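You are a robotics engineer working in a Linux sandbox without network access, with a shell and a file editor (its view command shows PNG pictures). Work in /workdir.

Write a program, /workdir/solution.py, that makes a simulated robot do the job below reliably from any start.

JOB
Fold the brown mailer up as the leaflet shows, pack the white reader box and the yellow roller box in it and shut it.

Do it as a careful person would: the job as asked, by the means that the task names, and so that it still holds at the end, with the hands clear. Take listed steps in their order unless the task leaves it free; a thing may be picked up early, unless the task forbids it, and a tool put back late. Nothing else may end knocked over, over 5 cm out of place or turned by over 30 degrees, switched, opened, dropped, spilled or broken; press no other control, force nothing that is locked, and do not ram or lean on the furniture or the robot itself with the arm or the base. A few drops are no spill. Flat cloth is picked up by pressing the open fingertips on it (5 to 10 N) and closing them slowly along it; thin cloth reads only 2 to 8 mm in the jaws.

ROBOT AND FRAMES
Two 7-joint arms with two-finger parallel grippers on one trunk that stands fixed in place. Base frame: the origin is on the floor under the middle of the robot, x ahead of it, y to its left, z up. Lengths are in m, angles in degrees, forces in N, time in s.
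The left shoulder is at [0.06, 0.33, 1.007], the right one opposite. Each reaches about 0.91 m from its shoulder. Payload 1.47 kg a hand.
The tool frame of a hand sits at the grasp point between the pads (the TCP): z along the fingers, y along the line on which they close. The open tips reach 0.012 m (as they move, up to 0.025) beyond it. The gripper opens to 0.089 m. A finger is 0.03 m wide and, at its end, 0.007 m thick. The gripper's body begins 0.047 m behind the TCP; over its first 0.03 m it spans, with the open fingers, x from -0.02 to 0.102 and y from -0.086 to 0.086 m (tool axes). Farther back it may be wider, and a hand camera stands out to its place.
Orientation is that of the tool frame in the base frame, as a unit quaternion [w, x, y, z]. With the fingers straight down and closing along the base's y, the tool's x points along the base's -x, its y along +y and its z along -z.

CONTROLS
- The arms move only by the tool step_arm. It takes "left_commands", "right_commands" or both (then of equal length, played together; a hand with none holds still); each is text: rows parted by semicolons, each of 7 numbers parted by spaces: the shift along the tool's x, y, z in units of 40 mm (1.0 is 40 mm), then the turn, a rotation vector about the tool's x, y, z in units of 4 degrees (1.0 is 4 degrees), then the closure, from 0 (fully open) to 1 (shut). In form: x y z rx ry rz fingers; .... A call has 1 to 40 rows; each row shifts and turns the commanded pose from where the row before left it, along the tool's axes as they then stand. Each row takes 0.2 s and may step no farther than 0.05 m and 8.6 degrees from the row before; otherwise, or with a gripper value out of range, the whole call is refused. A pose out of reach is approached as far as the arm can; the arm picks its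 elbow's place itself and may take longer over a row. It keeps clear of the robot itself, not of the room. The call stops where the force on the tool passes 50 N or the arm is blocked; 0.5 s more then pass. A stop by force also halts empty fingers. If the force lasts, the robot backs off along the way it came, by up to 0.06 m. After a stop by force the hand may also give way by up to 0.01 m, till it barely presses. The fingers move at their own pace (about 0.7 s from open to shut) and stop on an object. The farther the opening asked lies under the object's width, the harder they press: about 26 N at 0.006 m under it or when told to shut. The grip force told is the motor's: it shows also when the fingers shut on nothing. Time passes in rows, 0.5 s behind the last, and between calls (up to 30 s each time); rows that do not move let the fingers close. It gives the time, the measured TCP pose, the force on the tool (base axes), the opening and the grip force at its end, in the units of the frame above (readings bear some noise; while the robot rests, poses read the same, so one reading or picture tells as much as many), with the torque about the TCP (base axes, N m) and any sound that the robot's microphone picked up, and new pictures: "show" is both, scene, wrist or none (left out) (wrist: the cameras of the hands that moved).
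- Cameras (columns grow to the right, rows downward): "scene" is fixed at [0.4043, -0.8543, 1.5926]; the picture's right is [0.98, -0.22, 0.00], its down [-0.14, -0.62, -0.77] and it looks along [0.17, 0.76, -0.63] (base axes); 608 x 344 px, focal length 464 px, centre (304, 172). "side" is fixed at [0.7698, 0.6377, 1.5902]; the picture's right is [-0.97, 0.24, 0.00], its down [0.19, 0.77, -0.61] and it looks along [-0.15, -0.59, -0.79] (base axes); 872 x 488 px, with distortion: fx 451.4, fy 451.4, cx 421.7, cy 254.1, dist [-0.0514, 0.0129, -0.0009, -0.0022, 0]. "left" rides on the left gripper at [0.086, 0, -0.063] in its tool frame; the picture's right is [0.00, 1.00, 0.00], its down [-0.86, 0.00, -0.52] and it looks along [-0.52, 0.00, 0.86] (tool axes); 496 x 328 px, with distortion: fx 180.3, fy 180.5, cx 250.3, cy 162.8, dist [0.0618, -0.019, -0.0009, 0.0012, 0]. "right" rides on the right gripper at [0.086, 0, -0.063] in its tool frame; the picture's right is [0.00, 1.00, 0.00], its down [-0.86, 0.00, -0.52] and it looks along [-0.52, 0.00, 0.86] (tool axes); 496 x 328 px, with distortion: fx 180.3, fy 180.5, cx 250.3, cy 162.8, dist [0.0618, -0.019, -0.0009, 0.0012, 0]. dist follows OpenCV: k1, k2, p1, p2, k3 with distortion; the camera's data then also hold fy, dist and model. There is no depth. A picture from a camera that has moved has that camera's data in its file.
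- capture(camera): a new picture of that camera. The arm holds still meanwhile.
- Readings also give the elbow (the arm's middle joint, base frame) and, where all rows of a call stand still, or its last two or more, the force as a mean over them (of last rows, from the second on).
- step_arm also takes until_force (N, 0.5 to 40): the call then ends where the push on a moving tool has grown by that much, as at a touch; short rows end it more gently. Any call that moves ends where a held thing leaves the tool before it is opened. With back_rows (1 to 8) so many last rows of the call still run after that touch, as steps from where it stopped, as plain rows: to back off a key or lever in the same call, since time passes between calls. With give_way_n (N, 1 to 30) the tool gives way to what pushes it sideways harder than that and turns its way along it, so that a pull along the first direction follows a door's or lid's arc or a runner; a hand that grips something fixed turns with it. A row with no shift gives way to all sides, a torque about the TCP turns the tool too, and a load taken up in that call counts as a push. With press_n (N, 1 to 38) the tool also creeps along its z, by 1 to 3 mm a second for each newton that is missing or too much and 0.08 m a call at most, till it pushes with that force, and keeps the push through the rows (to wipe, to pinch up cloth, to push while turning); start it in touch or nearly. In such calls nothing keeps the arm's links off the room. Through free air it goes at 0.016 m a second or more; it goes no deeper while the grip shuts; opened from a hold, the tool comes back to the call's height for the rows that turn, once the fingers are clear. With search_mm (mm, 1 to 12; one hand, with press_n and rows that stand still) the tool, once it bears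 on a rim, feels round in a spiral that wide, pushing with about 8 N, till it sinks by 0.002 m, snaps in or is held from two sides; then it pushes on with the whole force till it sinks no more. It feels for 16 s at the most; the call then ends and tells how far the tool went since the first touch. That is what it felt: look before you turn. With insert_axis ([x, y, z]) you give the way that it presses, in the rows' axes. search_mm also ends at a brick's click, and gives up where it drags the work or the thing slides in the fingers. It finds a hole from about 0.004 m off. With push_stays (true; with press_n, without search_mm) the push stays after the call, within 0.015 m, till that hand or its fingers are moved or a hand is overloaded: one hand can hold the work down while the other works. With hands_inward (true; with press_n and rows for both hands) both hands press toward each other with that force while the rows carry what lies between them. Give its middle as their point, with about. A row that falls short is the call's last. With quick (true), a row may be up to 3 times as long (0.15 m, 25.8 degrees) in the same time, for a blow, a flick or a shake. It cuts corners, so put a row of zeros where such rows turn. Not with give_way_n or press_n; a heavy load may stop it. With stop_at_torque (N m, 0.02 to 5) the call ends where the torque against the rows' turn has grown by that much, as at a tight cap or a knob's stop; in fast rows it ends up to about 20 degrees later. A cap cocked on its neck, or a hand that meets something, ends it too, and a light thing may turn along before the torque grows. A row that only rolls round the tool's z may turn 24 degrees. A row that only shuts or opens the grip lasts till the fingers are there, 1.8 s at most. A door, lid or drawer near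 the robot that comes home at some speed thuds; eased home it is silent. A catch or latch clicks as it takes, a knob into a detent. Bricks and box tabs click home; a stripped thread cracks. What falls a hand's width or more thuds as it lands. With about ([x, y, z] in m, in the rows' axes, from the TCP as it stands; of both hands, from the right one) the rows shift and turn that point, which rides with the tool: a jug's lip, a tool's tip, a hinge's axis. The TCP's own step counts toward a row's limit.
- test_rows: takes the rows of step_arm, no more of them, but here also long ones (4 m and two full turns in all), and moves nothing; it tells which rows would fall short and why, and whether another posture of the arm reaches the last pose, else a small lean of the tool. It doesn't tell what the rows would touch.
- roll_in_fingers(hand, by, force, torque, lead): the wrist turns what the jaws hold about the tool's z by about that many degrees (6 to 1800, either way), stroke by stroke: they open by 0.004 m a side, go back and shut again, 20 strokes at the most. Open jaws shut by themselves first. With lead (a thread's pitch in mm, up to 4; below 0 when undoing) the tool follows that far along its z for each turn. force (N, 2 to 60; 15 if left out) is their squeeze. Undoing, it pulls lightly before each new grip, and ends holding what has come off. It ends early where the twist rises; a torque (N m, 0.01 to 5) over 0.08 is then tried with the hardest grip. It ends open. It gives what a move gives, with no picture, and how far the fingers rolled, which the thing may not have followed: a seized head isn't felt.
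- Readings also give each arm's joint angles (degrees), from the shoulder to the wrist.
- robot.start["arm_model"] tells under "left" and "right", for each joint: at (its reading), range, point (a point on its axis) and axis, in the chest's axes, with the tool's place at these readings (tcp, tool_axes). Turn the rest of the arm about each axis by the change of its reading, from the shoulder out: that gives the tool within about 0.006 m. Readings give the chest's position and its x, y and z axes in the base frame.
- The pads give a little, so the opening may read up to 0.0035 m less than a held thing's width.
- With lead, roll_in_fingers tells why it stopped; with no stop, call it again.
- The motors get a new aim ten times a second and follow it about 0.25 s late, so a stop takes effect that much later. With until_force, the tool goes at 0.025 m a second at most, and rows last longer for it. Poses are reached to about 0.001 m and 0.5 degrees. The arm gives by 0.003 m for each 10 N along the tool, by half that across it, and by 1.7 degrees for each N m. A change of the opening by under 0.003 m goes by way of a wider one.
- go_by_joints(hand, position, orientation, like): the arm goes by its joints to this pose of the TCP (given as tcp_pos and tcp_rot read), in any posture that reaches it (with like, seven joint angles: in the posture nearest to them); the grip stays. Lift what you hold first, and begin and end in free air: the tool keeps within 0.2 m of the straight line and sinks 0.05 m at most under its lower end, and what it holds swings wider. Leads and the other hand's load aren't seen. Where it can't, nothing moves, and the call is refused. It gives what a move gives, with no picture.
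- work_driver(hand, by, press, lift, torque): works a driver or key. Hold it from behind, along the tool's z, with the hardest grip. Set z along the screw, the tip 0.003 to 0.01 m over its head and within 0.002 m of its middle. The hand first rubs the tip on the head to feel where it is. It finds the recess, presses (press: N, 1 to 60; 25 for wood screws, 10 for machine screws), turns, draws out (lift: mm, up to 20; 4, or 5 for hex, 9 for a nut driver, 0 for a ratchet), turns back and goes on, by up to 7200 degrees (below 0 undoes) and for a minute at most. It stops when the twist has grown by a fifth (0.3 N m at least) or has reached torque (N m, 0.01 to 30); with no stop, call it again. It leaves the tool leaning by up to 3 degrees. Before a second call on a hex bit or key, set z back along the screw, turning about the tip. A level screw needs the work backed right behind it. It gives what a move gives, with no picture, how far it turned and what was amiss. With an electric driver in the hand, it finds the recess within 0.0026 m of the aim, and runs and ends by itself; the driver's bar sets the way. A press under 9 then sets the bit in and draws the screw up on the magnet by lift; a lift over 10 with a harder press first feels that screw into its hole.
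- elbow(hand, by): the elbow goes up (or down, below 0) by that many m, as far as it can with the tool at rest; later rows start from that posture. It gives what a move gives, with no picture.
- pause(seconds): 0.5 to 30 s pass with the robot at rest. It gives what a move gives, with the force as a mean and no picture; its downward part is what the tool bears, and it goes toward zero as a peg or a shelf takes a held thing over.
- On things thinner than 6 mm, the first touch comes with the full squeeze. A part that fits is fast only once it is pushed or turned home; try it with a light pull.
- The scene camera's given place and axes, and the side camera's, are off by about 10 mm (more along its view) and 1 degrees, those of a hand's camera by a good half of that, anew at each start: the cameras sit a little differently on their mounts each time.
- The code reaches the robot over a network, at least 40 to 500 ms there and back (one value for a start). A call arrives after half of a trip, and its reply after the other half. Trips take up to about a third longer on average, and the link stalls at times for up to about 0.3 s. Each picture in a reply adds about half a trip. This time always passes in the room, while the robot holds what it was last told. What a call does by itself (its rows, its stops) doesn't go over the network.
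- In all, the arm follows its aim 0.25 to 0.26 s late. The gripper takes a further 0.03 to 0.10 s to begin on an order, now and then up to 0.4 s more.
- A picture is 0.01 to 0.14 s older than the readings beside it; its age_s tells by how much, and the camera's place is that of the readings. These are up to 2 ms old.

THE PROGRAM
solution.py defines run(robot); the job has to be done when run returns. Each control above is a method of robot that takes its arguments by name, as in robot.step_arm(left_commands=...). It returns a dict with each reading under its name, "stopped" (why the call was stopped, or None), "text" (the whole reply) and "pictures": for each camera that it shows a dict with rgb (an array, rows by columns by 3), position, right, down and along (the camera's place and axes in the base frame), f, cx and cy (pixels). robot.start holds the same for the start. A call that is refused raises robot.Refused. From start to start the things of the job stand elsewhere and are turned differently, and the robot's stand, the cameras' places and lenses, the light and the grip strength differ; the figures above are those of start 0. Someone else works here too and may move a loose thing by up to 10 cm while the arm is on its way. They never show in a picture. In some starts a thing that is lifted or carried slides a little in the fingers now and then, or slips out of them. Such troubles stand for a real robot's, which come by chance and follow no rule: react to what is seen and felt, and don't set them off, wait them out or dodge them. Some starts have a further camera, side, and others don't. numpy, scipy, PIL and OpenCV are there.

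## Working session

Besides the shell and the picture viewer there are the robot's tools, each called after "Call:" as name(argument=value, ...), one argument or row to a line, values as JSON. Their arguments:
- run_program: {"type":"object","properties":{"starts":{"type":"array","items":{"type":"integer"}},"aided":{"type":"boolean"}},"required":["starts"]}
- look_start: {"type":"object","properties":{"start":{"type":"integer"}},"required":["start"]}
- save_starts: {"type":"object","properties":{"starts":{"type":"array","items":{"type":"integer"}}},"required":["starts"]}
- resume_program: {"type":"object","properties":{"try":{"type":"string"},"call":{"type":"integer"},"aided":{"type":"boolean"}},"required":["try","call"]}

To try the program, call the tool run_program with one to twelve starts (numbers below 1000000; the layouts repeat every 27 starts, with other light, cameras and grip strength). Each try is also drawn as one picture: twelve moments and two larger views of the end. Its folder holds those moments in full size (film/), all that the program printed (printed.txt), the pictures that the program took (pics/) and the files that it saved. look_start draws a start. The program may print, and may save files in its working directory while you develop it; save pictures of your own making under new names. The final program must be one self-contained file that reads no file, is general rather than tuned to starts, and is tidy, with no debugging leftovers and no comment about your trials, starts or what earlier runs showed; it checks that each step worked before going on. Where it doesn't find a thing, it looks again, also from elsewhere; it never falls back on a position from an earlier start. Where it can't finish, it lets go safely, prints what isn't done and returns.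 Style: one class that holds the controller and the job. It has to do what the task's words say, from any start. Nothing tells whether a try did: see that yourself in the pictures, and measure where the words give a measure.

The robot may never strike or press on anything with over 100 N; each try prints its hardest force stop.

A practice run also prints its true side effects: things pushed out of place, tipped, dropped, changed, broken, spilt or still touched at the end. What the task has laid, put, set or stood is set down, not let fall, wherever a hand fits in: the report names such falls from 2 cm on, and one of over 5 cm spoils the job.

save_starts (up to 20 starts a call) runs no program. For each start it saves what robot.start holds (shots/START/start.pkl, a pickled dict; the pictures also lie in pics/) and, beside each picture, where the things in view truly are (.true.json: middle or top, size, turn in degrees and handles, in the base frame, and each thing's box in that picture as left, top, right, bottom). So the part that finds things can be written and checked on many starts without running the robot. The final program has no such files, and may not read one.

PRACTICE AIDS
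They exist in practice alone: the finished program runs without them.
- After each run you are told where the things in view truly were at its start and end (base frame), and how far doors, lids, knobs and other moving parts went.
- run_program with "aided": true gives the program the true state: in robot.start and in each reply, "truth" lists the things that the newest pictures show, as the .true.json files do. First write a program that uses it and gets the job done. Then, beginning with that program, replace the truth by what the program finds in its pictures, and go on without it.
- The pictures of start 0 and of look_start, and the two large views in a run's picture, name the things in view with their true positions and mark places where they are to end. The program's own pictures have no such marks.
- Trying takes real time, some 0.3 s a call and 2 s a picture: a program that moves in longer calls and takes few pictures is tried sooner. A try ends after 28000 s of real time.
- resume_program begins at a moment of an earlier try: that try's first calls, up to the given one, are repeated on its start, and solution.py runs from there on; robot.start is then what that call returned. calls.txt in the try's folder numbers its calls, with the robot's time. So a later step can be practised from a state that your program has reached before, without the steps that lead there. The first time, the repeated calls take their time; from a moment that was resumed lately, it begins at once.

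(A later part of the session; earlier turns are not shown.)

```bash
cd /workdir; cat src/50_fold.py
```

```text
    # ---------------------------------------------------------------- taking and giving up holds

    def bearing(self, side):
        """Bearing of the hand's camera: 0 is outward, away from the other arm, and 90 straight ahead."""
        x, y, _ = self.aim[side][1][:, 0]
        return np.degrees(np.arctan2(x, -side * y))

    def station(self, side, camera, out=200):
        """Waypoint high up beside the mailer, from where the hand sees it. The camera cannot face its own shoulder."""
        if -125 < camera < -20:
            camera = -125 if camera < -65 else -20
        return self.at((out, -30, 210), downward(camera), self.closure[side], side=side, place=(*self.origin[:2], -90))

    def park(self, side, out=200):
        self.move({side: [self.station(side, self.bearing(side), out)]})

    def ready(self, side, camera):
        """Go to the station with the camera on a bearing."""
        if np.linalg.norm(self.aim[side][0] - self.station(side, camera)[0]) > 80:
            self.park(side)
        self.swing(side, self.station(side, camera))

    def release(self, side):
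        """Stop pressing, open the jaws a little, back out along the fingers and go to the station."""
        position, axes = self.pose(side)
        if self.opening(side) > JAWS * (1 - self.closure[side]) + 1.2:
            width = min(self.opening(side) + 28, JAWS)
            self.move({side: [(position, axes, self.closure[side])] + [(position, axes, closure_for(width))] * 2})
            if self.opening(side) < width - 14:
                self.move({side: [(position, axes, closure_for(min(width + 10, JAWS)))] * 4})
        if position[2] < BENCH + 200:
            self.move({side: [(position - back * axes[:, 2], axes, self.closure[side]) for back in (0, 85)]})
        self.holds[side] = None
        self.park(side)

    def hold_flat(self, point, axes, closure, newtons, want=None):
        """Pin the card to the bench with both fingertips of the left hand."""
        height = 6.5 + 15 * abs(axes[2, 0]) + (JAWS * (1 - closure) / 2 + 4.6) * abs(axes[2, 1])
        self.move({LEFT: [self.at((*point, height + rise), axes, closure) for rise in (60, 40, 25, 12, 5, 0)]})
        self.press(LEFT, newtons, 8, want)
        self.holds[LEFT], self.angle['base'] = 'flat', 0

    def on_front_wall(self, side, radius, closure, angle=75):
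        return self.at((50, -WALL_V - radius * cosd(angle), HINGE_Z + radius * sind(angle)),
                       downward(0, 90 - angle, -90), closure, side=side)

    def hold_front_wall(self, side, newtons):
        """Grip the raised front wall from above, and press the mailer down by it."""
        if self.holds[side] != 'front wall':
            self.ready(side, 0)
            self.look()
            angle = np.clip(self.angle['front wall'], 60, 90)
            self.move({side: [self.on_front_wall(side, radius, 0.55, angle) for radius in (120, 90, 60, 40, 18)]
                       + [self.on_front_wall(side, 18, closure) for closure in (0.8, 1, 1)]})
            if not 1.2 < self.opening(side) < 6:
                raise RuntimeError('the %s hand missed the front wall' % HAND[side])
            self.holds[side], self.angle['front wall'] = 'front wall', 75
        if newtons:
            self.press(side, newtons)

    def hold_side_wall(self, side):
        """Grip a finished side wall from above, and press the mailer down by it."""
        if self.holds[side] != 'side wall':
            self.ready(side, -90)
            self.look()
            self.move({side: [self.at((RIM_U, -22 - 0.3 * (z - 42), z), downward(-90, 18, -90), closure, side=side)
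                              for z, closure in ((110, 0.7), (80, 0.7), (60, 0.7), (42, 0.7), (42, 1), (42, 1))]})
            if not 6 < self.opening(side) < 14:
                raise RuntimeError('the %s hand missed the side wall' % HAND[side])
            self.press(side, 18)
            self.holds[side] = 'side wall'

    # ---------------------------------------------------------------- front and back wall

    def lift_front_edge(self):
        """Push against the blank's front edge with the narrow side of the fingers, and lift it by friction."""
        def at_edge(out, z):
            return self.at((35, -WALL_V - out, z), downward(90, 1, 90), 1, NARROW)

        self.move({RIGHT: [at_edge(out, z) for out, z in ((74, 60), (72, 15), (69, 6), (66, 1.2))]})
        self.settle(RIGHT, 0.4, NARROW)
        self.push(RIGHT, 15, (0, 1, 0), [self.here(RIGHT)] * 7)
        radius = -WALL_V - self.tip(RIGHT, NARROW)[1]
        if abs(radius - 60) > 7:
            raise RuntimeError('the finger missed the front edge')
        self.strokes(RIGHT, [at_edge(*swung(angle, min(radius, 61) - 9 + angle / 14))
                             for angle in (*range(3, 25, 3), *range(28, 57, 4))], [at_edge(*swung(56, 70))])
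        self.move({RIGHT: [at_edge(90, 90)]})

    def fold_front_wall(self):
        """Lift the front wall by its edge, then get under it and bend it far over, so that it stays up."""
        def behind(angle, radius, u=80, lean=None):
            out, height = swung(angle, radius)
            lean = lean or np.interp(angle, [115, 150], [35, 17])
            return self.at((u, -WALL_V - out, height), downward(90, lean, -90), 1, NARROW)

        self.ready(LEFT, 90)
        self.ready(RIGHT, 90)
        self.move({LEFT: [self.at((-15, 24, 130), downward(90, 15, 90), 0)],
                   RIGHT: [self.at((60, -130, 130), downward(90))]})
        if self.look('front wall') and self.angle['front wall'] < 5:
            self.place_blank()
            return self.fold_front_wall()
        self.hold_flat((-15, 24), downward(90, 20, 90), 0, 38, (0, 6))
        self.look()
        for _ in range(4):
            if self.angle['front wall'] >= 16:
                break
            self.lift_front_edge()
            self.look('front wall')
        else:
            raise RuntimeError('the finger keeps slipping off the front edge')
        self.strokes(RIGHT, [behind(30, 82, 50, 15), behind(15, 76)]
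                     + [behind(angle, 52) for angle in (*range(20, 141, 10), 149)],
                     [behind(angle, 54) for angle in range(135, 70, -15)] + [behind(75, 92)])
        self.angle['front wall'] = 75
        self.ready(RIGHT, 0)
        self.check(front_wall=62)

    def start_back_crease(self):
        """Pin the back wall and swing the base up by the front wall and down again, which leaves the lid raised."""
        def swinging(angle):
            grip = self.turned(self.on_front_wall(RIGHT, 18, 1), (0, WALL_V, HINGE_Z), (-1, 0, 0), angle)
            crease = 0, WALL_V - 2 * WALL_V * cosd(angle), HINGE_Z + 2 * WALL_V * sind(angle)
            return self.turned(grip, crease, (1, 0, 0), 0.5 * angle)

        if not self.holds[LEFT]:
            self.ready(LEFT, 90)
            self.ready(RIGHT, 0)
            self.look('base', 'back wall')
            if self.angle['back wall'] >= 14:
                return
        self.move({LEFT: [self.here(LEFT, (0, 0, 30))]})
        self.hold_flat((-30, 92), downward(90, 18, 90), 0, 30)
        self.hold_front_wall(RIGHT, 0)
        self.strokes(RIGHT, [swinging(angle) for angle in range(2, 59, 4)], [swinging(angle) for angle in (50, 42, 34, 27)])
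        self.release(LEFT)
        self.move({RIGHT: [swinging(angle) for angle in range(24, -1, -4)]})
        self.angle['back wall'] = 20
        self.ready(LEFT, 0)
        self.check(back_wall=14)

    def fold_back_wall(self):
        """Pin the left side flap, reach under the raised lid and bend the back wall far over with it."""
        low, high = sideways((0.77, 0, 0.64), (-1, 0, 0)), sideways((0.88, 0.15, 0.45), (-0.3, 0, 1))

        def behind(angle, radius, u, axes):
            out, height = swung(angle, radius)
            return self.at(touching((u, WALL_V + out, height), (0, -sind(angle), cosd(angle)), axes)
                           + CARD / 2 * np.array([0, -sind(angle), cosd(angle)]), axes)

        def over(angle):
            axes = blend(high, downward(180, 28, 45), np.interp(angle, [95, 135], [0, 1]))
            return behind(angle, np.interp(angle, [75, 95, 115, 135, 145], [180, 150, 100, 60, 52]), 62, axes)

        self.ready(LEFT, 0)
        if not self.holds[RIGHT]:
            self.look('base', 'back wall')
        self.hold_flat((-205, 0), downward(180, 5, 180), 0.2, 25, (0, 0))
        self.release(RIGHT)
        self.look()
        self.ready(RIGHT, 150)
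        self.strokes(RIGHT, [self.at((u, 228, z), low) for u, z in ((190, 130), (150, 90), (115, 50), (100, 34), (76, 33))],
                     [behind(angle, 182, 66, blend(low, high, min((angle - 18) / 24, 1))) for angle in range(25, 66, 10)]
                     + [over(angle) for angle in (*range(75, 136, 10), 140, 145, 149)],
                     [over(angle) for angle in range(145, 64, -10)] + [self.at((200, 130, 170), high)])
        self.angle['back wall'] = 71
        self.move({RIGHT: [self.station(RIGHT, 180, 230)]})
        self.ready(RIGHT, 0)
        self.release(LEFT)
        self.check(back_wall=60)

    # ---------------------------------------------------------------- ears

    def fold_ear(self, side, end):
        """Sweep an ear of the back wall (end 1) or the front wall (end -1) far in."""
        height = 20 if end > 0 else 16

        def axes(angle):
            if end < 0:
                return downward(0, 12, 0)
            return downward(np.interp(angle, [0, 120], [0, -25]), np.interp(angle, [45, 135], [30, 15]),
                            np.interp(angle, [60, 150], [0, -70]))

        def behind(angle, shift=(0, 0, 0), lean=None):
            radius = np.interp(angle, [0, 60, 100], [52, 45, 38] if end > 0 else [46, 40, 36])
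            lean = lean or (np.interp(angle, [0, 90, 150], [0, 8, 20]) if end > 0 else 15)
            wall = WALL_V + height * sind(lean) / cosd(lean)
            point = EAR_U + radius * cosd(angle), end * (wall - radius * sind(angle)), height
            return self.at(touching(point, (-sind(angle), -end * cosd(angle), 0), axes(angle)) + shift,
                           axes(angle), side=side)

        room = 14 if end > 0 else -30
        self.strokes(side, [behind(0, (u, room, z), 15) for u, z in ((60, 90), (25, 45), (0, 0))],
                     [behind(angle) for angle in (*range(0, 136, 15), 152)],
                     [behind(angle) for angle in (130, 110, 90, 70)] + [behind(70, (45, -5 * end, 70))])

    def fold_ears(self, side):
        if self.holds[side]:
            self.release(side)
        self.ready(side, 0)
        self.hold_front_wall(-side, 15)
        self.look()
        names = HAND[side] + ' front ear', HAND[side] + ' back ear'
        for name, end in zip(names, (-1, 1)):
            if self.angle[name] < 62:
                self.fold_ear(side, end)
                self.angle[name] = 76
        self.park(side)
        self.check(**{name: 62 for name in names}, back_wall=52)

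    # ---------------------------------------------------------------- side walls

    def under_flap(self, side, v, point, lean=35, camera=180, depth=14):
        """Waypoint that sets the fingers' side, so far up from their tips, against a point given by u and z."""
        u, z = point + heading(-lean) * (15 * abs(cosd(camera)) + 11.5 * abs(sind(camera)))
        return self.at((u, v, z), downward(camera, lean, 0), 1, (0, 0, -depth), side)

    @staticmethod
    def flap_end(angle, tilt=0):
        """u and z of the end of a straight side flap, with the mailer tipped up on that side by the tilt."""
        return np.array([-SIDE_U, HINGE_Z]) + 2 * SIDE_U * heading(tilt) + STRIP * heading(tilt + angle)

    def raise_side(self, side):
        """Tip the mailer by its front wall, get a finger under a side flap and bend it up, so that it stays raised."""
        def under(point, lean=35, depth=14):
            return self.under_flap(side, -10, point, lean, 180, depth)

        def lifting(angle):
            return under(self.flap_end(angle), np.interp(angle, [40, 85], [35, 0]), np.interp(angle, [50, 80], [14, 22]))

        def tipped(tilt):
            return self.turned(self.on_front_wall(-side, 18, 1), (-side * SIDE_U, 0, 0), (0, -side, 0), tilt)

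        if self.holds[side]:
            self.release(side)
        self.ready(side, 180)
        self.hold_front_wall(-side, 0)
        self.move({side: [under(np.array([245, 120]))]})
        self.look()
        self.move({-side: [tipped(tilt) for tilt in np.linspace(0, 9, 6)]})
        self.move({side: [under(self.flap_end(0, 9) + gap, depth=28) for gap in ((20, 10), (10, -3), (0, 0))]})
        shares = np.linspace(0.1, 1, 10)
        self.move({side: [under(self.flap_end(40 * share, 9 * (1 - share)), depth=28 - 14 * share) for share in shares],
                   -side: [tipped(9 * (1 - share)) for share in shares]})
        self.strokes(side, [lifting(angle) for angle in range(45, 96, 5)], [lifting(angle) for angle in range(85, 34, -10)]
                     + [under(self.flap_end(35) + (35, 10)), under(np.array([245, 170]))])
        name = HAND[side] + ' outer wall'
        self.angle[name] = 42
        self.check(**{name: 28})

    def on_ears(self, side, u, v, z, closure):
        return self.at((u, v, z), downward(-90, 9, -90), closure, side=side)

    def pinch_ears(self, side, v, z):
        """Come down astride of the tips of two ears that flare out, draw them in and pinch them at a height."""
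        high = max(z, 27)
        self.move({side: [self.on_ears(side, 102, v, high + rise, 0.6) for rise in (60, 30, 10, 0)]
                   + [self.on_ears(side, u, v, high, closure) for u, closure in ((100, 0.7), (97, 0.8), (94, 0.9))]
                   + [self.on_ears(side, 92, v, height, 0.9) for height in np.linspace(high, z + 1, 3)]})
        self.settle(side, z)
        self.move({side: [self.here(side, closure=1)] * 2})
        if not 1.2 < self.opening(side) < 7:
            raise RuntimeError('the %s hand missed the ears' % HAND[side])
        self.holds[side] = 'ears'

    def drag_ears(self, side, newtons):
        """Pull pinched ears down till the fingers stand on the base. An ear that is down already slides in the jaws."""
        self.press(side, newtons, 14)
        for _ in range(3):
            if self.tip(side)[2] < LANDED + 1.5:
                return
            self.push(side, 38, (0, 0, -1), [self.here(side)] * 10, push_stays=True)
        raise RuntimeError('the %s ears do not come down' % HAND[side])

    def leave_ears(self, side):
        u, v, z = self.tip(side) * (side, 1, 1)
        self.move({side: [self.on_ears(side, u, v, z + 1, closure) for closure in (self.closure[side], 0.91)]
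                   + [self.on_ears(side, 93, v, height, 0.91) for height in np.linspace(z + 2, 50, 4)]
                   + [self.on_ears(side, 96, v, 62, 0.8), self.on_ears(side, 100, v, 110, 0.75)]})
        self.holds[side] = None
        self.angle.update({HAND[side] + ' front ear': 86, HAND[side] + ' back ear': 82})

    def square_walls(self):
        """Hold the front wall upright and pull the back wall up by the right ears; the left ears finish and keep that.

        The back wall must not pass upright, where the lid's wings would be in the way of the side flaps."""
        if not self.holds[LEFT]:
            self.raise_sunken_flaps()
        self.ready(RIGHT, -90)
        self.hold_front_wall(LEFT, 0)
        self.move({RIGHT: [self.on_ears(RIGHT, 125, -30, 150, 0.6), self.on_ears(RIGHT, 102, 6.5, 110, 0.6)],
                   LEFT: [self.on_front_wall(LEFT, 18, 1, angle) for angle in (80, 85, 91)]})
        self.press(LEFT, 10, 5)
        self.angle.update({'front wall': 91, 'right front ear': 86, 'left front ear': 86})
        self.look('back wall')
        self.pinch_ears(RIGHT, 6.5, min(LANDED + (92.5 - self.angle['back wall']) / EAR_GAIN, 33))
        self.drag_ears(RIGHT, 38)
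        u, v, z = self.tip(RIGHT)
        self.move({RIGHT: [self.on_ears(RIGHT, u, v, z + rise, 1) for rise in (0, 1.5)]})
        self.settle(RIGHT, z + 3)
        self.angle.update({'front wall': 89, 'back wall': 87, 'right front ear': 90, 'right back ear': 90,
                           'left back ear': 83, 'right outer wall': 27, 'left outer wall': 32})
        self.release(LEFT)
        self.ready(LEFT, -90)
        self.move({LEFT: [self.on_ears(LEFT, 110, -50, 140, 0.6), self.on_ears(LEFT, 102, 1, 110, 0.6)]})
        self.check(back_wall=76)
        self.pinch_ears(LEFT, 1, LANDED + max((89 - self.angle['back wall']) / EAR_GAIN, 0.3))
        self.move({RIGHT: [self.here(RIGHT, (0, 0, 1), 0.91)]})
        self.drag_ears(LEFT, 24)
        self.leave_ears(RIGHT)
        self.park(RIGHT)
        self.angle.update({'back wall': 88, 'left front ear': 92, 'left back ear': 92, 'left outer wall': 25})
        self.check(back_wall=85)

    def raise_sunken_flaps(self):
        for side in HAND:
            self.ready(side, 180)
        self.look('left outer wall', 'right outer wall')
        for side in (LEFT, RIGHT):
            if self.angle[HAND[side] + ' outer wall'] < 30:
                self.raise_side(side)
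        if self.holds[RIGHT]:
            self.release(RIGHT)

    def roll_side(self, side):
        """Stand a side flap up, roll it over the ears between the open jaws and push its tabs into their slots."""
        def raising(angle):
            return self.under_flap(side, -30, self.flap_end(angle), np.interp(angle, [40, 80], [35, 0]),
                                   np.interp(angle, [60, 90], [180, 270]), np.interp(angle, [10, 25, 50, 80], [9, 14, 14, 22]))

        def astride(point, width, gap, depth=0.0):
            return self.at((point[0], -30, point[1]), downward(-90), closure_for(width), (0, width / 2 + gap, -depth), side)

        def bending(angle, radius, width, gap, depth=0.0):
            point = np.array([SIDE_U, HINGE_Z + OUTER]) + radius * heading(90 + angle) + 1.25 * heading(angle)
            return astride(point, width, gap, depth)

        def folding(angle, radius):
            point = np.array([SIDE_U - TOP, HINGE_Z + OUTER]) + radius * heading(90 + angle) + 1.25 * heading(angle)
            return astride(point, 100 - point[0], 0)

        def closing(width, z):
            return self.at((100.5 - width / 2, -30, z), downward(-90), closure_for(width), side=side)

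        self.ready(side, 180)
        self.move({side: [self.under_flap(side, -30, np.array([245, 150]))]})
        self.look(HAND[side] + ' outer wall')
        start = np.clip(self.angle[HAND[side] + ' outer wall'], 15, 35) - 5
        self.move({side: [self.shifted(raising(start), (side * out, 0, rise)) for out, rise in ((30, 45), (18, 22))]})
        self.move({side: [raising(angle) for angle in np.linspace(start, 90, 16)]}, until_force=14)
        if self.reading['stopped']:
            raise RuntimeError('the %s flap cannot be stood up' % HAND[side])
        self.clicks = 0
        self.strokes(side, [bending(angle, 47, 0, 11.5, 7.5) for angle in range(5, 46, 5)],
                     [bending(45 + 4.5 * step, 44 + step / 2, 6.5 * step, 6) for step in range(1, 11)],
                     [folding(angle, 48 if angle < 130 else 50) for angle in range(100, 141, 10)]
                     + [closing(42, 20), closing(38, 11)],
                     [closing(*step) for step in ((31, 10), (26, 11), (21, 13), (17, 15), (13, 17), (10, 19))])
        self.latch(side)
        self.angle.update({HAND[side] + ' ' + name: angle for name, angle in (
            ('outer wall', 90), ('wall top', 85), ('inner wall', 95), ('front ear', 90), ('back ear', 90))})

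    def latch(self, side):
        """Drag the rolled wall down between the jaws, and press on its top, till both tabs have clicked."""
        def above(z, closure):
            return self.at((RIM_U, -30, z), downward(-90), closure, side=side)

        for _ in range(3):
            self.move({side: [above(20, 1)] * 2})
            if not 6 < self.opening(side) < 13:
                raise RuntimeError('the %s wall is not rolled in' % HAND[side])
            self.press(side, 34, 10)
            self.move({side: [above(20, 1), above(20, 0.75), above(20, 0.75), above(75, 0.75)]})
            if self.clicks < 2:
                self.move({side: [above(75, 1)] * 2 + [above(RIM_Z + 3, 1)]})
                self.press(side, 25)
                self.move({side: [above(75, 1)]})
            if self.clicks >= 2:
                self.move({side: [self.here(side, (0, -10, 50))]})
                return self.park(side)
            self.move({side: [above(75, 0.7)] * 2 + [above(45, 0.7), above(20, 0.7)]})
        raise RuntimeError('the tabs of the %s wall did not click' % HAND[side])

    def roll_right_side(self):
        if self.holds[LEFT] != 'ears':
            self.square_walls()
        self.roll_side(RIGHT)

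    def roll_left_side(self):
        self.hold_side_wall(RIGHT)
        if self.holds[LEFT]:
            self.leave_ears(LEFT)
        self.roll_side(LEFT)
        self.release(RIGHT)
```

```bash
cd /workdir && python lg.py 060_start27 85 165 all | cut -c1-200; echo ----; python lg.py 060_start34 40 60 all | cut -c1-220; echo ---; python lg.py 060_start47 40 62 all | cut -c1-220
```

```text
87 hold_flat:886 L(-15 26 11)o89
89 hold_flat:887 L(-15 26 7)o89 F-3,-3,39
91 hold_flat:887 L(-16 26 7)o89 F0,3,36
 LOOK fold_front_wall:952 q0.91 err [-0.5 -0.1] 0.2 at 503 81 -80.8 tilt 0 
94 lift_fron:927 R(34 -138 2)o0 L(-16 26 6)o89 F0,3,39
95 lift_fron:928 R(34 -139 0)o0
96 lift_fron:928
98 lift_fron:929 R(34 -132 0)o0 F2,-15,5
102 lift_fron:933 R(34 -104 51)o0 F0,-7,5 fw58
103 lift_fron:933 R(36 -109 62)o0 fw26
105 lift_fron:935 R(34 -160 91)o0
 LOOK fold_front_wall:957 q0.94 err [-0.3 0.4] 0.2 at 503 81 -80.8 tilt 0 *fw25/26 
111 fold_fron:960 R(79 -27 30)o0 F2,-9,8 fw144 lfe-18 rfe-18
114 fold_fron:960 R(78 -93 81)o0 rfe-7 fw74 lfe-7
115 fold_fron:964 R(193 -59 211)o0
118 fold_fron:964 R(193 -61 211)o0
 LOOK fold_front_wall:965 q0.92 err [-0.2 0.2] 0.3 at 503 81 -80.7 tilt 0 *fw74/74 rfe-5/-7 lfe-0/-7 
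== STAGE 2 start the back crease 118.3 
121 start_bac:980 L(-22 12 11)o89
123 hold_flat:886 L(-29 93 11)o89
126 hold_flat:887 L(-29 93 7)o89 F-3,-6,29
127 hold_fron:897
 LOOK hold_front_wall:898 q0.92 err [ 0.5 -0.5] 0.4 at 502 81 -80.6 tilt 0 lfe-0/-7 llw-2/0 
132 hold_fron:900 R(50 -61 19)o3 F-1,2,1 L(-29 94 7)o89 F-2,-4,30
136 start_bac:983 R(50 -2 113)o3 F1,-4,2 bw55 fw49 lid2
138 start_bac:983 R(50 -45 69)o3 F2,-1,-0 bw25 fw63
139 release:879 R(48 -44 69)o3 L(-31 119 78)o89
142 release:881 L(-202 1 209)o89
144 start_bac:985 R(48 -61 19)o3 F1,-1,4 G26,0 fw75 bw19
146 start_bac:987 L(-203 3 210)o89
 LOOK start_back_crease:988 q0.91 err [-0.2 0.2] 0.4 at 501 83 -80.6 tilt 0 *bw18/19 lfe-4/-7 
== STAGE 3 fold up the back wall 146.4 
149 fold_back:1003 R(50 -61 19)o3 F0,0,3
151 hold_flat:886 L(-206 -1 8)o71
154 hold_flat:887 L(-206 -2 3)o75 F0,-3,26 G25,11
156 release:875 R(48 -61 19)o31 G0,12
157 release:879 R(48 -83 101)o31
159 release:881 R(192 -64 211)o31
 LOOK fold_back_wall:1008 q0.92 err [-0.7 -0.9] 0.4 at 501 84 -80.6 tilt 0 lfe-5/-7 
164 fold_back:1009 R(192 -62 210)o31
----
40 slide:807 R(146 133 150)o0 L(-96 -59 189)o0
44 slide:807 L(-147 133 151)o0
45 slide:808 R(134 129 110)o0 L(-133 130 112)o0
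 LOOK slide:809 q0.98 err [-0.6 -0.3] -0.6 at 493 -1 -129.6 tilt 0 
48 slide:812 R(135 130 0)o0 L(-135 131 2)o0
50 slide:814 R(135 130 0)o0 F2,-2,9 L(-134 131 1)o0 F1,-4,8
53 slide:819 R(106 172 0)o0 L(-145 103 2)o0 F-1,-0,3
 !! stopped in row 11 (right hand): the force on the tool passed its limit at 50 N (the readings are from after the stop); the commanded pose is now the measured one 
== TROUBLE RuntimeError('the arm was stopped: stopped in row 11 (right hand): the force on the tool passed its limit at 50 N (the readings are from after the stop); the commanded pose is now
55 release:879 R(107 174 86)o0
56 release:881 R(174 102 209)o0 L(-145 103 2)o0 F2,-1,3
58 release:879 L(-147 101 87)o0
---
41 slide:812 R(134 130 1)o0 L(-136 131 2)o0
43 slide:814 R(133 131 0)o0 F-3,-5,10 L(-135 131 0)o0 F-3,1,7
49 slide:819 R(96 44 2)o0 F-1,-2,5 L(-97 218 0)o0
 !! stopped in row 29 (left hand): the force on the tool passed its limit at 50 N (the readings are from after the stop); the commanded pose is now the measured one 
== TROUBLE RuntimeError('the arm was stopped: stopped in row 29 (left hand): the force on the tool passed its limit at 50 N (the readings are from after the stop); the commanded pose is now 
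51 release:879 R(97 43 87)o0
53 release:881 R(61 -194 211)o0
54 release:879 L(-97 218 84)o0
56 release:881 L(-118 166 211)o0
60 survey:664 R(170 20 300)o0 L(-121 4 211)o0
```

```bash
cd /workdir && python lg.py 060_start27 165 200 all | cut -c1-200; echo; python lg.py 060_start36 140 185 all | cut -c1-200 | sed -n '/STAGE 3/,/STAGE 4/p'; grep -A22 "slide:819" runs/060_start34/raw.txt | head -24 | cut -c1-400; grep -A22 "slide:819" runs/060_start47/raw.txt | head -24 | cut -c1-400; ls runs/060_start27/film
```

```text
168 fold_back:1010 R(192 219 133)o0 G23,12
 !! right hand out of reach, approached as far as the arm can: row 8 (row 8: the arm is stretched; short by 0.009 m and 2.0 degrees) 
169 fold_back:1010 R(170 220 120)o0
 !! right hand out of reach, approached as far as the arm can: row 1 (row 1: the arm is stretched; short by 0.012 m and 1.0 degrees) 
175 fold_back:1010 R(200 131 169)o0
178 fold_back:1015 R(222 -68 211)o0
183 fold_back:1016 R(192 -62 210)o0
184 release:875 L(-205 -2 7)o89 G23,0
186 release:879 L(-215 -4 93)o89
188 release:881 L(-201 2 210)o89
 LOOK fold_back_wall:1018 q0.69 err [ 0. -3.1] 0.3 at 502 83 -80.7 tilt 19 *bw-0/ 
== TROUBLE RuntimeError('the back wall stands at only -0 degrees') 
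192 release:881 L(-201 -0 210)o89
193 release:881 L(-202 1 210)o89
194 fold_back:1003 L(-202 3 210)o89
 LOOK fold_back_wall:1005 q0.98 err [ 0.1 -3.1] 0.4 at 502 83 -80.6 tilt 19 *base19/ *bw19/ 
198 hold_flat:886 L(-206 -0 8)o71

53.0 slide:819 clock: 53.0
left_tcp_pos: [0.6643, 0.0456, 0.766]
left_tcp_rot: [0.005, 0.98, -0.2, 0.01]
left_force: [0.5, 1.4, 2.7]
left_moment: [-0.02, -0.01, 0.01]
left_opening: 0.0
left_grip_force: 23.0
left_joint angles: [25.9, 51.8, -1.1, 73.6, 1.4, 53.4, 1.2]
left_elbow: [0.2971, 0.2149, 1.1468]
right_tcp_pos: [0.5584, -0.1926, 0.7643]
right_tcp_rot: [0.002, 0.98, -0.199, -0.001]
right_force: [0.3, -0.5, 0.3]
right_moment: [-0.03, 0.04, -0.03]
right_opening: 0.0001
right_grip_force: 19.9
right_joint angles: [13.0, 26.9, 2.6, 117.4, -2.2, 35.9, 40.0]
right_elbow: [0.2334, -0.2872, 1.2465]
left joints allow a turn about the tool's z of: [200.0, -190.0]
right joints allow a turn about the tool's z of: [170.0, -250.0]
chest position: [-0.0, 0.0, 1.007]
chest axes: [[1.0, 0.0001, 0.0], [-0.0001, 1.0, 0.0], [0.0, 0.0, 1.0]]
stops so far: 1, the hardest at 50 N
stopped in row 11 (right hand): the force on the tool passed its limit at 50 N (the readings are from after the stop); the commanded pose is now the measured one
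--
49.3 slide:819 clock: 49.3
left_tcp_pos: [0.4949, 0.1586, 0.7643]
left_tcp_rot: [-0.004, 0.984, 0.181, -0.002]
left_force: [-0.4, -1.3, 1.4]
left_moment: [0.0, 0.01, -0.04]
left_opening: 0.0002
left_grip_force: 22.4
left_joint angles: [17.8, 20.1, 3.7, 128.7, -2.8, 31.8, 44.4]
left_elbow: [0.2027, 0.2827, 1.2616]
right_tcp_pos: [0.5905, -0.0835, 0.7667]
right_tcp_rot: [-0.004, 0.984, 0.18, 0.005]
right_force: [-1.4, -1.3, 4.9]
right_moment: [-0.02, 0.01, -0.01]
right_opening: 0.0
right_grip_force: 22.6
right_joint angles: [31.1, 36.8, -7.1, 100.5, 6.9, 42.4, -0.5]
right_elbow: [0.2482, -0.2227, 1.2107]
left joints allow a turn about the tool's z of: [260.0, -170.0]
right joints allow a turn about the tool's z of: [200.0, -210.0]
chest position: [-0.0001, -0.0001, 1.0069]
chest axes: [[1.0, -0.0001, 0.0001], [0.0001, 1.0, 0.0], [-0.0001, 0.0, 1.0]]
stops so far: 1, the hardest at 50 N
stopped in row 29 (left hand): the force on the tool passed its limit at 50 N (the readings are from after the stop); the commanded pose is now the measured one
--
00_0s.png
01_39s.png
02_52s.png
03_70s.png
04_89s.png
05_102s.png
06_126s.png
07_144s.png
08_175s.png
09_207s.png
10_234s.png
11_273s.png
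```

View /workdir/runs/060_start27/film.png

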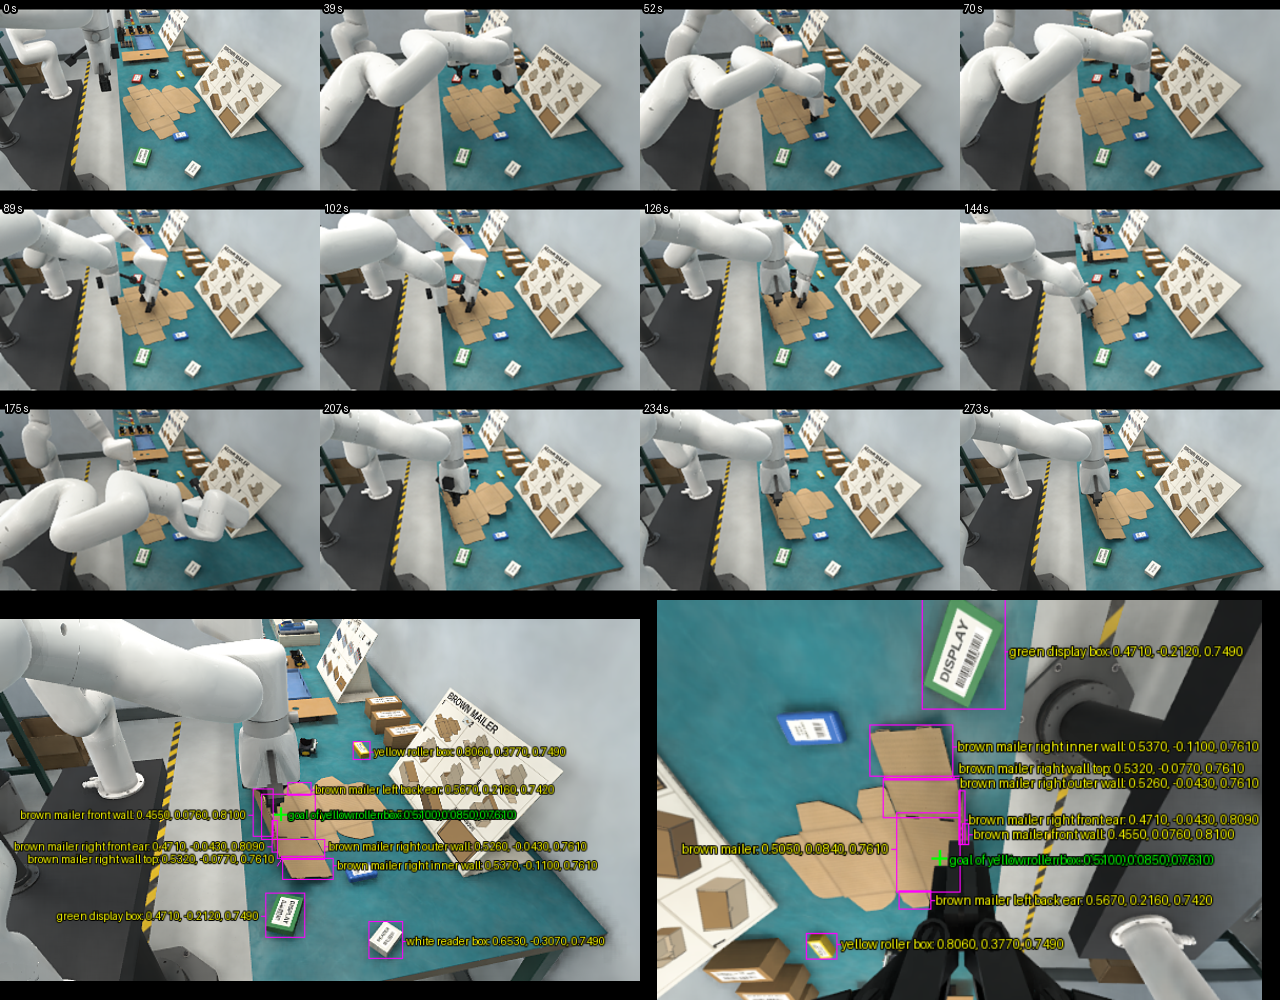

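```bash
cd /workdir && for s in 34 47 31; do echo "---- $s"; python lg.py 060_start$s 300 560 all | sed -n '/STAGE 8/,/TROUBLE/p' | cut -c1-190 | grep -vE "release|ready" ; done; grep -A12 "fold_back_wall:1010" runs/060_start27/raw.txt | grep "right_joint" | head -2
```

```text
---- 34
== STAGE 8 stand the walls upright 352.9 
356 square_wa:1137 R(200 -22 210)o0 row42 rbe77
358 square_wa:1137 R(201 -23 210)o0
361 square_wa:1139 R(101 6 111)o36 L(-50 -57 19)o3 F-1,2,2 G0,25 fw91 lfe86 low37 rfe86 row36
363 square_wa:1141 L(-50 -57 19)o3 F1,2,8
 LOOK square_walls:1143 q0.80 err [0.2 0.2] -0.0 at 500 -21 -92.0 tilt 0 *bw62/61 rbe113/77 low41/37 
368 pinch_ear:1105 R(91 6 34)o8 L(-50 -57 19)o3 F-2,1,11 rbe91 rfe91
369 pinch_ear:1108
370 pinch_ear:1108
371 pinch_ear:1108
373 pinch_ear:1109 R(92 6 33)o3 F2,-0,-0 G25,25 rfe93 rbe93
377 drag_ears:1116 R(84 6 29)o5 F-2,-4,35 rfe103 rbe103 lfe88 bw65
380 drag_ears:1120 R(93 2 7)o3 F8,-7,32 L(-51 -56 18)o3 F0,4,11 rfe92 rbe92 low35 lbe84 bw90
381 square_wa:1147 R(93 1 6)o3 F0,-5,10 row30
382 square_wa:1148 R(93 1 6)o3 F1,-2,5 L(-50 -57 18)o3 F-1,1,10
384 square_wa:1148 R(94 1 7)o3 F-2,-2,-1 rfe90 rbe90 lfe86
384 square_wa:1148
395 square_wa:1152 L(-199 -37 209)o30
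397 square_wa:1153 L(-102 2 112)o36
 LOOK square_walls:1154 q0.95 err [-1.7 1.9] 0.2 at 501 -20 -91.8 tilt 1 *bw90/ 
401 pinch_ear:1105 R(97 -0 10)o3 L(-91 2 9)o8 lbe88 lfe88 low32
402 pinch_ear:1108 L(-92 2 7)o8 F-1,-1,5 low21
403 pinch_ear:1108 L(-93 2 6)o8 F-2,-3,8 low15
404 pinch_ear:1108 low12
406 pinch_ear:1109 L(-92 3 6)o3 F-2,-3,7 G25,26 lfe90 lbe90 low20
408 square_wa:1156 R(96 0 9)o8 G0,25 rfe88 rbe88 row32
411 drag_ears:1116 L(-92 3 5)o3 F0,0,23
414 leave_ear:1125 R(99 -1 111)o22 rbe85
417 square_wa:1159 R(200 -23 210)o22
 LOOK square_walls:1161 q0.95 err [-1.2 1.8] -0.1 at 501 -22 -92.1 tilt 0 fw89/92 *bw91/90 
== STAGE 9 roll in the right wall 416.6 
420 roll_side:1193 R(202 -22 210)o22 L(-93 3 5)o3 F0,0,22
422 roll_side:1194 R(249 -31 130)o0 G20,25
 LOOK roll_side:1195 q0.98 err [-2.1 1.6] -0.4 at 501 -21 -92.4 tilt 1 *row33/ 
425 roll_side:1197 R(234 -32 63)o0
433 roll_side:1198 R(109 -30 108)o0 riw3 rwt4 rfe90 row89
435 roll_side:1202 R(77 -30 89)o0 riw13 rwt38 rbe90
438 roll_side:1202 R(86 -29 65)o65 G0,26 rwt74 riw18
440 roll_side:1202 R(82 -30 24)o39 riw77 rwt69
 !! stopped in row 7 (right hand): the held thing left the tool; the commanded pose is now the measured one 
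442 roll_side:1202 R(82 -27 14)o39 F4,1,5 riw81
444 roll_side:1202 R(96 -29 18)o10 F2,2,-2 G3,25 riw112
446 latch:1217 G24,25
448 latch:1220 R(96 -29 12)o9 F7,-5,33
450 latch:1221 R(96 -32 71)o22 G0,25 riw67 rwt40 rfe88 row68 rbe88
452 latch:1223 R(94 -30 67)o0 G20,25 riw74 rwt43 row53
454 latch:1224 R(94 -29 63)o0 F1,-3,25 riw77
455 latch:1225 R(96 -31 70)o0 riw71
457 latch:1229 R(87 -28 63)o27 F-1,-3,5 L(-93 2 5)o3 F-0,-2,4 G0,26 riw84 rwt35 row55
 !! stopped in row 4 (right hand): the force on the tool passed its limit at 54 N (the readings are from after the stop); the commanded pose is now the measured one 
== TROUBLE RuntimeError('the arm was stopped: stopped in row 4 (right hand): the force on the tool passed its limit at 54 N (the readings are from after the stop); the commanded pose is now 
---- 47
== STAGE 8 stand the walls upright 326.3 
329 square_wa:1137 R(198 -44 210)o0 row42 rbe74
330 square_wa:1137 R(197 -43 210)o0
334 square_wa:1139 R(104 7 110)o36 L(-50 -56 20)o3 G0,25 fw91 lfe86 low36 rfe86 row36
335 square_wa:1141 L(-50 -57 19)o3 F0,-0,12
 LOOK square_walls:1143 q0.91 err [-0.1 0.7] -0.5 at 406 25 -86.5 tilt 0 *bw62/61 rwt-1/1 low41/36 
338 pinch_ear:1105 R(93 6 35)o8 L(-49 -57 19)o3 F2,1,8 rbe89 rfe89
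339 pinch_ear:1108 R(93 6 32)o8
340 pinch_ear:1108 L(-49 -57 19)o3 F2,3,5
341 pinch_ear:1108 L(-49 -57 19)o3 F-0,0,11
342 pinch_ear:1109 R(93 7 32)o3 G25,25 rfe93 rbe92
346 drag_ears:1116 R(93 5 8)o3 F3,-3,27 L(-49 -56 19)o3 F0,5,9 lfe88 bw85
348 drag_ears:1120 R(93 5 5)o3 F4,-6,37 L(-49 -57 19)o3 F-0,3,12 row32 lbe81 bw87
349 square_wa:1147 R(93 5 6)o3 F2,-3,10 row30
350 square_wa:1148 R(93 5 6)o3 F-0,-1,4
351 square_wa:1148 R(94 4 6)o3 F0,3,0 L(-49 -57 19)o3 F2,2,5
353 square_wa:1148 R(94 4 8)o3 L(-49 -58 19)o3 F-3,-1,10 rfe91 lfe86
364 square_wa:1152 L(-201 -18 210)o31
366 square_wa:1153 L(-100 2 109)o36
 LOOK square_walls:1154 q0.94 err [-2.6 1.4] -0.3 at 407 28 -86.3 tilt 1 *bw87/ lbe83/80 
370 pinch_ear:1105 R(97 3 10)o3 L(-90 1 9)o8 lbe89 lfe89
370 pinch_ear:1108 low29
371 pinch_ear:1108 L(-91 0 7)o8 F0,0,4 low26
373 pinch_ear:1109 L(-92 0 7)o3 F-2,-0,3 G25,25 lfe91 low30 lbe91
375 square_wa:1156 R(97 2 10)o8 G0,25 rfe88 rbe88
378 drag_ears:1116 L(-90 1 5)o3 F-3,-1,26
380 leave_ear:1125 R(100 2 111)o23 rbe82
382 square_wa:1159 R(198 -44 210)o23
 LOOK square_walls:1161 q0.96 err [-0.8 0.5] -0.6 at 406 25 -86.6 tilt 0 fw89/92 *bw90/88 lid-3/0 
== STAGE 9 roll in the right wall 382.2 
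385 roll_side:1193 R(198 -42 210)o23 L(-93 1 5)o3 F-4,-1,26 low28
386 roll_side:1194 R(250 -30 130)o0 G20,25
 LOOK roll_side:1195 q0.96 err [-1.7 0.5] -0.7 at 406 26 -86.7 tilt 1 lid-2/0 *row35/ 
388 roll_side:1197 R(234 -32 68)o0
396 roll_side:1198 R(110 -29 108)o0 riw4 rwt4 row88
398 roll_side:1202 R(78 -30 90)o0 F3,1,1 riw13 rwt36 rfe90 row90 rbe90
401 roll_side:1202 R(88 -29 65)o65 L(-92 1 5)o3 F-0,-1,24 G0,26 rwt76 riw17 row88
403 roll_side:1202 R(77 -29 62)o42 F9,-3,10 L(-93 1 6)o3 F-2,-1,6 G5,26 riw32 rwt66 row90
 !! stopped in row 5 (right hand): the force on the tool passed its limit at 59 N (the readings are from after the stop); the commanded pose is now the measured one 
== TROUBLE RuntimeError('the arm was stopped: stopped in row 5 (right hand): the force on the tool passed its limit at 59 N (the readings are from after the stop); the commanded pose is now 
---- 31
```

```bash
cd /workdir && python lg.py 060_start31 200 560 all | sed -n '/STAGE 9/,/TROUBLE/p' | cut -c1-190 | grep -vE "release|ready" | head -30; echo; python lg.py 060_start36 200 560 all | sed -n '/STAGE 9/,/STAGE 11/p' | cut -c1-190 | grep -vE "release|ready"; python lg.py 060_start47 480 660 all | sed -n '/STAGE 9/,/STAGE 11/p;/roll_side/p;/latch/p' | uniq | cut -c1-170 | grep -vE "release|ready" | head -40; grep -A12 "fold_back_wall:10" runs/060_start27/raw.txt | grep -B1 -A3 "right_tcp" | head -0; grep -n "fold_back_wall:1010" -A14 runs/060_start27/raw.txt | grep -E "right_(joint|tcp_pos)" | head -4
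```

```text
== STAGE 9 roll in the right wall 333.1 
336 roll_side:1193
338 roll_side:1194 R(250 -29 130)o0 G22,26
 LOOK roll_side:1195 q0.97 err [-0.4 -0. ] 0.4 at 494 28 -91.6 tilt 0 *row32/ lfe94/91 
340 roll_side:1197 R(235 -29 61)o0
348 roll_side:1198 R(110 -30 108)o0 low25 riw4 rwt4 rfe90 row88
351 roll_side:1202 R(78 -30 90)o0 F3,-0,2 riw13 rwt34 row90 rbe90
354 roll_side:1202 R(88 -29 65)o66 F-1,-1,2 G1,26 rwt71 riw20
356 roll_side:1202 R(82 -30 13)o38 F0,-0,3 riw80
358 roll_side:1202 R(96 -30 18)o10 F0,1,-3 riw111 rwt69
 !! stopped in row 6 (right hand): the held thing left the tool; the commanded pose is now the measured one 
359 roll_side:1202
360 latch:1217 G28,25
363 latch:1220 R(96 -29 9)o9 F5,-4,31
365 latch:1221 R(96 -33 68)o22 G0,25 rwt41 riw65 row80 rbe88
366 latch:1223 R(94 -30 66)o0 G21,25 riw74 rfe88 rwt43 row54 rbe85
368 latch:1224 R(94 -30 63)o0 F1,-1,23 riw76 rbe88
369 latch:1225 R(96 -31 69)o0 riw71 rbe85
371 latch:1229 R(88 -28 64)o26 F0,-1,4 L(-93 2 5)o3 F-1,-2,5 G0,25 riw83 rwt37 rbe87
 !! stopped in row 4 (right hand): the force on the tool passed its limit at 55 N (the readings are from after the stop); the commanded pose is now the measured one 
== TROUBLE RuntimeError('the arm was stopped: stopped in row 4 (right hand): the force on the tool passed its limit at 55 N (the readings are from after the stop); the commanded pose is now 

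== STAGE 9 roll in the right wall 320.1 
322 roll_side:1193 L(-93 2 5)o3 F-1,1,23
324 roll_side:1194 R(250 -29 131)o0 G16,20
 LOOK roll_side:1195 q0.97 err [-0.6 0.3] -0.3 at 413 -51 -87.3 tilt 0 *row33/ 
326 roll_side:1197 R(233 -30 64)o0
334 roll_side:1198 R(110 -29 108)o0 riw4 rwt4 rfe89 row88
336 roll_side:1202 R(78 -29 89)o0 F3,-0,1 riw13 rwt35 row90 rbe90
339 roll_side:1202 R(87 -30 65)o65 G1,20 rwt74 riw18
341 roll_side:1202 R(81 -28 12)o38 F2,1,4 riw50 rwt99
343 roll_side:1202 R(94 -29 18)o14 F-2,2,-3 L(-92 1 5)o3 F-4,-0,24 G8,19 riw105 rwt70
344 latch:1217 R(96 -30 18)o10 F2,-1,-5 G22,19 riw110
346 latch:1220 R(96 -28 8)o9 F6,-3,30 L(-92 1 5)o3 F-1,1,26 riw100 rwt80
 !! heard: click, click 
349 latch:1221 R(97 -32 71)o22 G0,19
350 latch:1227 R(97 -43 120)o22 L(-92 1 5)o3 F-0,1,21
351 latch:1228 R(198 -40 210)o22 L(-92 1 5)o3 F-1,-0,26
== STAGE 10 roll in the left wall 351.3 
352 hold_side:911
 LOOK hold_side_wall:912 q0.94 err [-1. 0.5] 0.4 at 412 -52 -87.6 tilt 0 riw95/99 
356 hold_side:913 R(95 -22 40)o9 G22,19
358 hold_side:917 R(96 -22 39)o9 F5,-2,19
361 leave_ear:1125 L(-100 1 103)o22 G22,0 lfe86 lbe82
362 roll_side:1193 L(-201 -21 210)o22
364 roll_side:1193
366 roll_side:1194 L(-249 -30 130)o0 G23,18
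 LOOK roll_side:1195 q0.94 err [0.3 0.5] 0.4 at 412 -52 -87.6 tilt 0 rwt85/81 riw95/99 *low30/ 
368 roll_side:1197 L(-237 -31 56)o0
376 roll_side:1198 L(-109 -30 107)o0 liw4 lwt4 lfe89 low88
378 roll_side:1202 L(-79 -31 91)o0 F-2,-0,1 liw13 lwt33 low90 lbe90
381 roll_side:1202 R(94 -21 38)o9 F4,-1,17 L(-88 -30 65)o65 G22,1 lwt82 liw10 low88
384 roll_side:1202 L(-81 -30 12)o38 liw50 low90 lwt99
 !! stopped in row 7 (left hand): the held thing left the tool; the commanded pose is now the measured one 
384 roll_side:1202 L(-81 -30 12)o38 F1,-2,-1
386 roll_side:1202 L(-94 -30 19)o14 F5,1,-2 G22,7 liw104 lwt71
387 latch:1217 R(94 -21 38)o9 F4,-3,22 L(-96 -30 18)o9 F-3,-0,-2 G22,22 liw110
390 latch:1220 R(93 -21 37)o9 F1,-2,19 L(-97 -29 9)o9 F-7,-1,30 rwt82 liw99 lwt82
 !! heard: click, click 
392 latch:1221 L(-96 -30 71)o23 G22,0
393 latch:1227 L(-98 -41 120)o23
394 latch:1228 L(-201 -22 211)o23
== STAGE 11 pack the white reader box 399.9 
480 roll_side:1193 R(198 -37 209)o22
482 roll_side:1194 R(250 -30 131)o0 G21,25
 LOOK roll_side:1195 q0.82 err [-1.3 1. ] 0.2 at 409 22 -87.8 tilt 0 *row62/ rwt-0/32 riw0/12 
486 roll_side:1197 R(232 -30 67)o0
494 roll_side:1198 R(111 -30 108)o0 rwt41 rfe88 row64
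496 roll_side:1202 R(77 -31 90)o0 riw19 rwt56 row76 rbe88
499 roll_side:1202 R(88 -31 64)o65 G0,26 riw26 rwt74 row82
501 roll_side:1202 R(82 -30 13)o39 F4,2,5 rfe90 riw49 row90 rwt99 rbe90
503 roll_side:1202 R(96 -31 18)o11 F-1,3,0 G5,25 riw109 rwt69
504 latch:1217 R(97 -31 19)o10 F2,-0,-0 G16,25
507 latch:1220 R(97 -30 10)o9 F8,-4,34 G28,25 riw99 rwt81
510 latch:1221 R(99 -32 70)o22 G0,25
511 latch:1227 R(99 -42 119)o22
513 latch:1228 R(198 -37 210)o22
524 roll_side:1193 L(-199 -26 209)o22
526 roll_side:1193 R(95 -21 39)o10 F4,-3,19 L(-200 -24 210)o22
528 roll_side:1194 L(-249 -32 130)o0 G28,21
 LOOK roll_side:1195 q0.95 err [-0.9 0. ] -0.5 at 408 21 -88.5 tilt 0 rwt85/82 riw95/99 *low31/ 
530 roll_side:1197 L(-236 -28 58)o0
538 roll_side:1198 L(-111 -30 107)o0 liw4 lwt4 lfe89 low87
540 roll_side:1202 L(-79 -31 88)o0 liw13 lwt34 low90 lbe90
543 roll_side:1202 L(-89 -31 64)o66 G28,0 lwt84 liw10 low88
545 roll_side:1202 R(95 -20 39)o10 F3,-3,18 L(-83 -30 11)o38 liw53 low90 lwt99
547 roll_side:1202 L(-95 -30 17)o10 G28,3 liw109 lwt69
548 roll_side:1202
549 latch:1217 L(-96 -29 18)o10 F-3,-1,1 G27,22 lwt71
552 latch:1220 L(-96 -29 4)o9 F-7,-1,26 liw99 lwt81
554 latch:1221 L(-96 -31 70)o22 G28,0
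555 latch:1227 L(-96 -42 118)o22
556 latch:1228 L(-202 -24 209)o22
1171-right_tcp_pos: [0.7513, -0.0877, 0.8891]
1193-right_tcp_pos: [0.7489, -0.0664, 0.8758]
1215-right_tcp_pos: [0.6699, -0.1127, 0.9196]
1484-right_tcp_pos: [0.7505, -0.0853, 0.8859]
```

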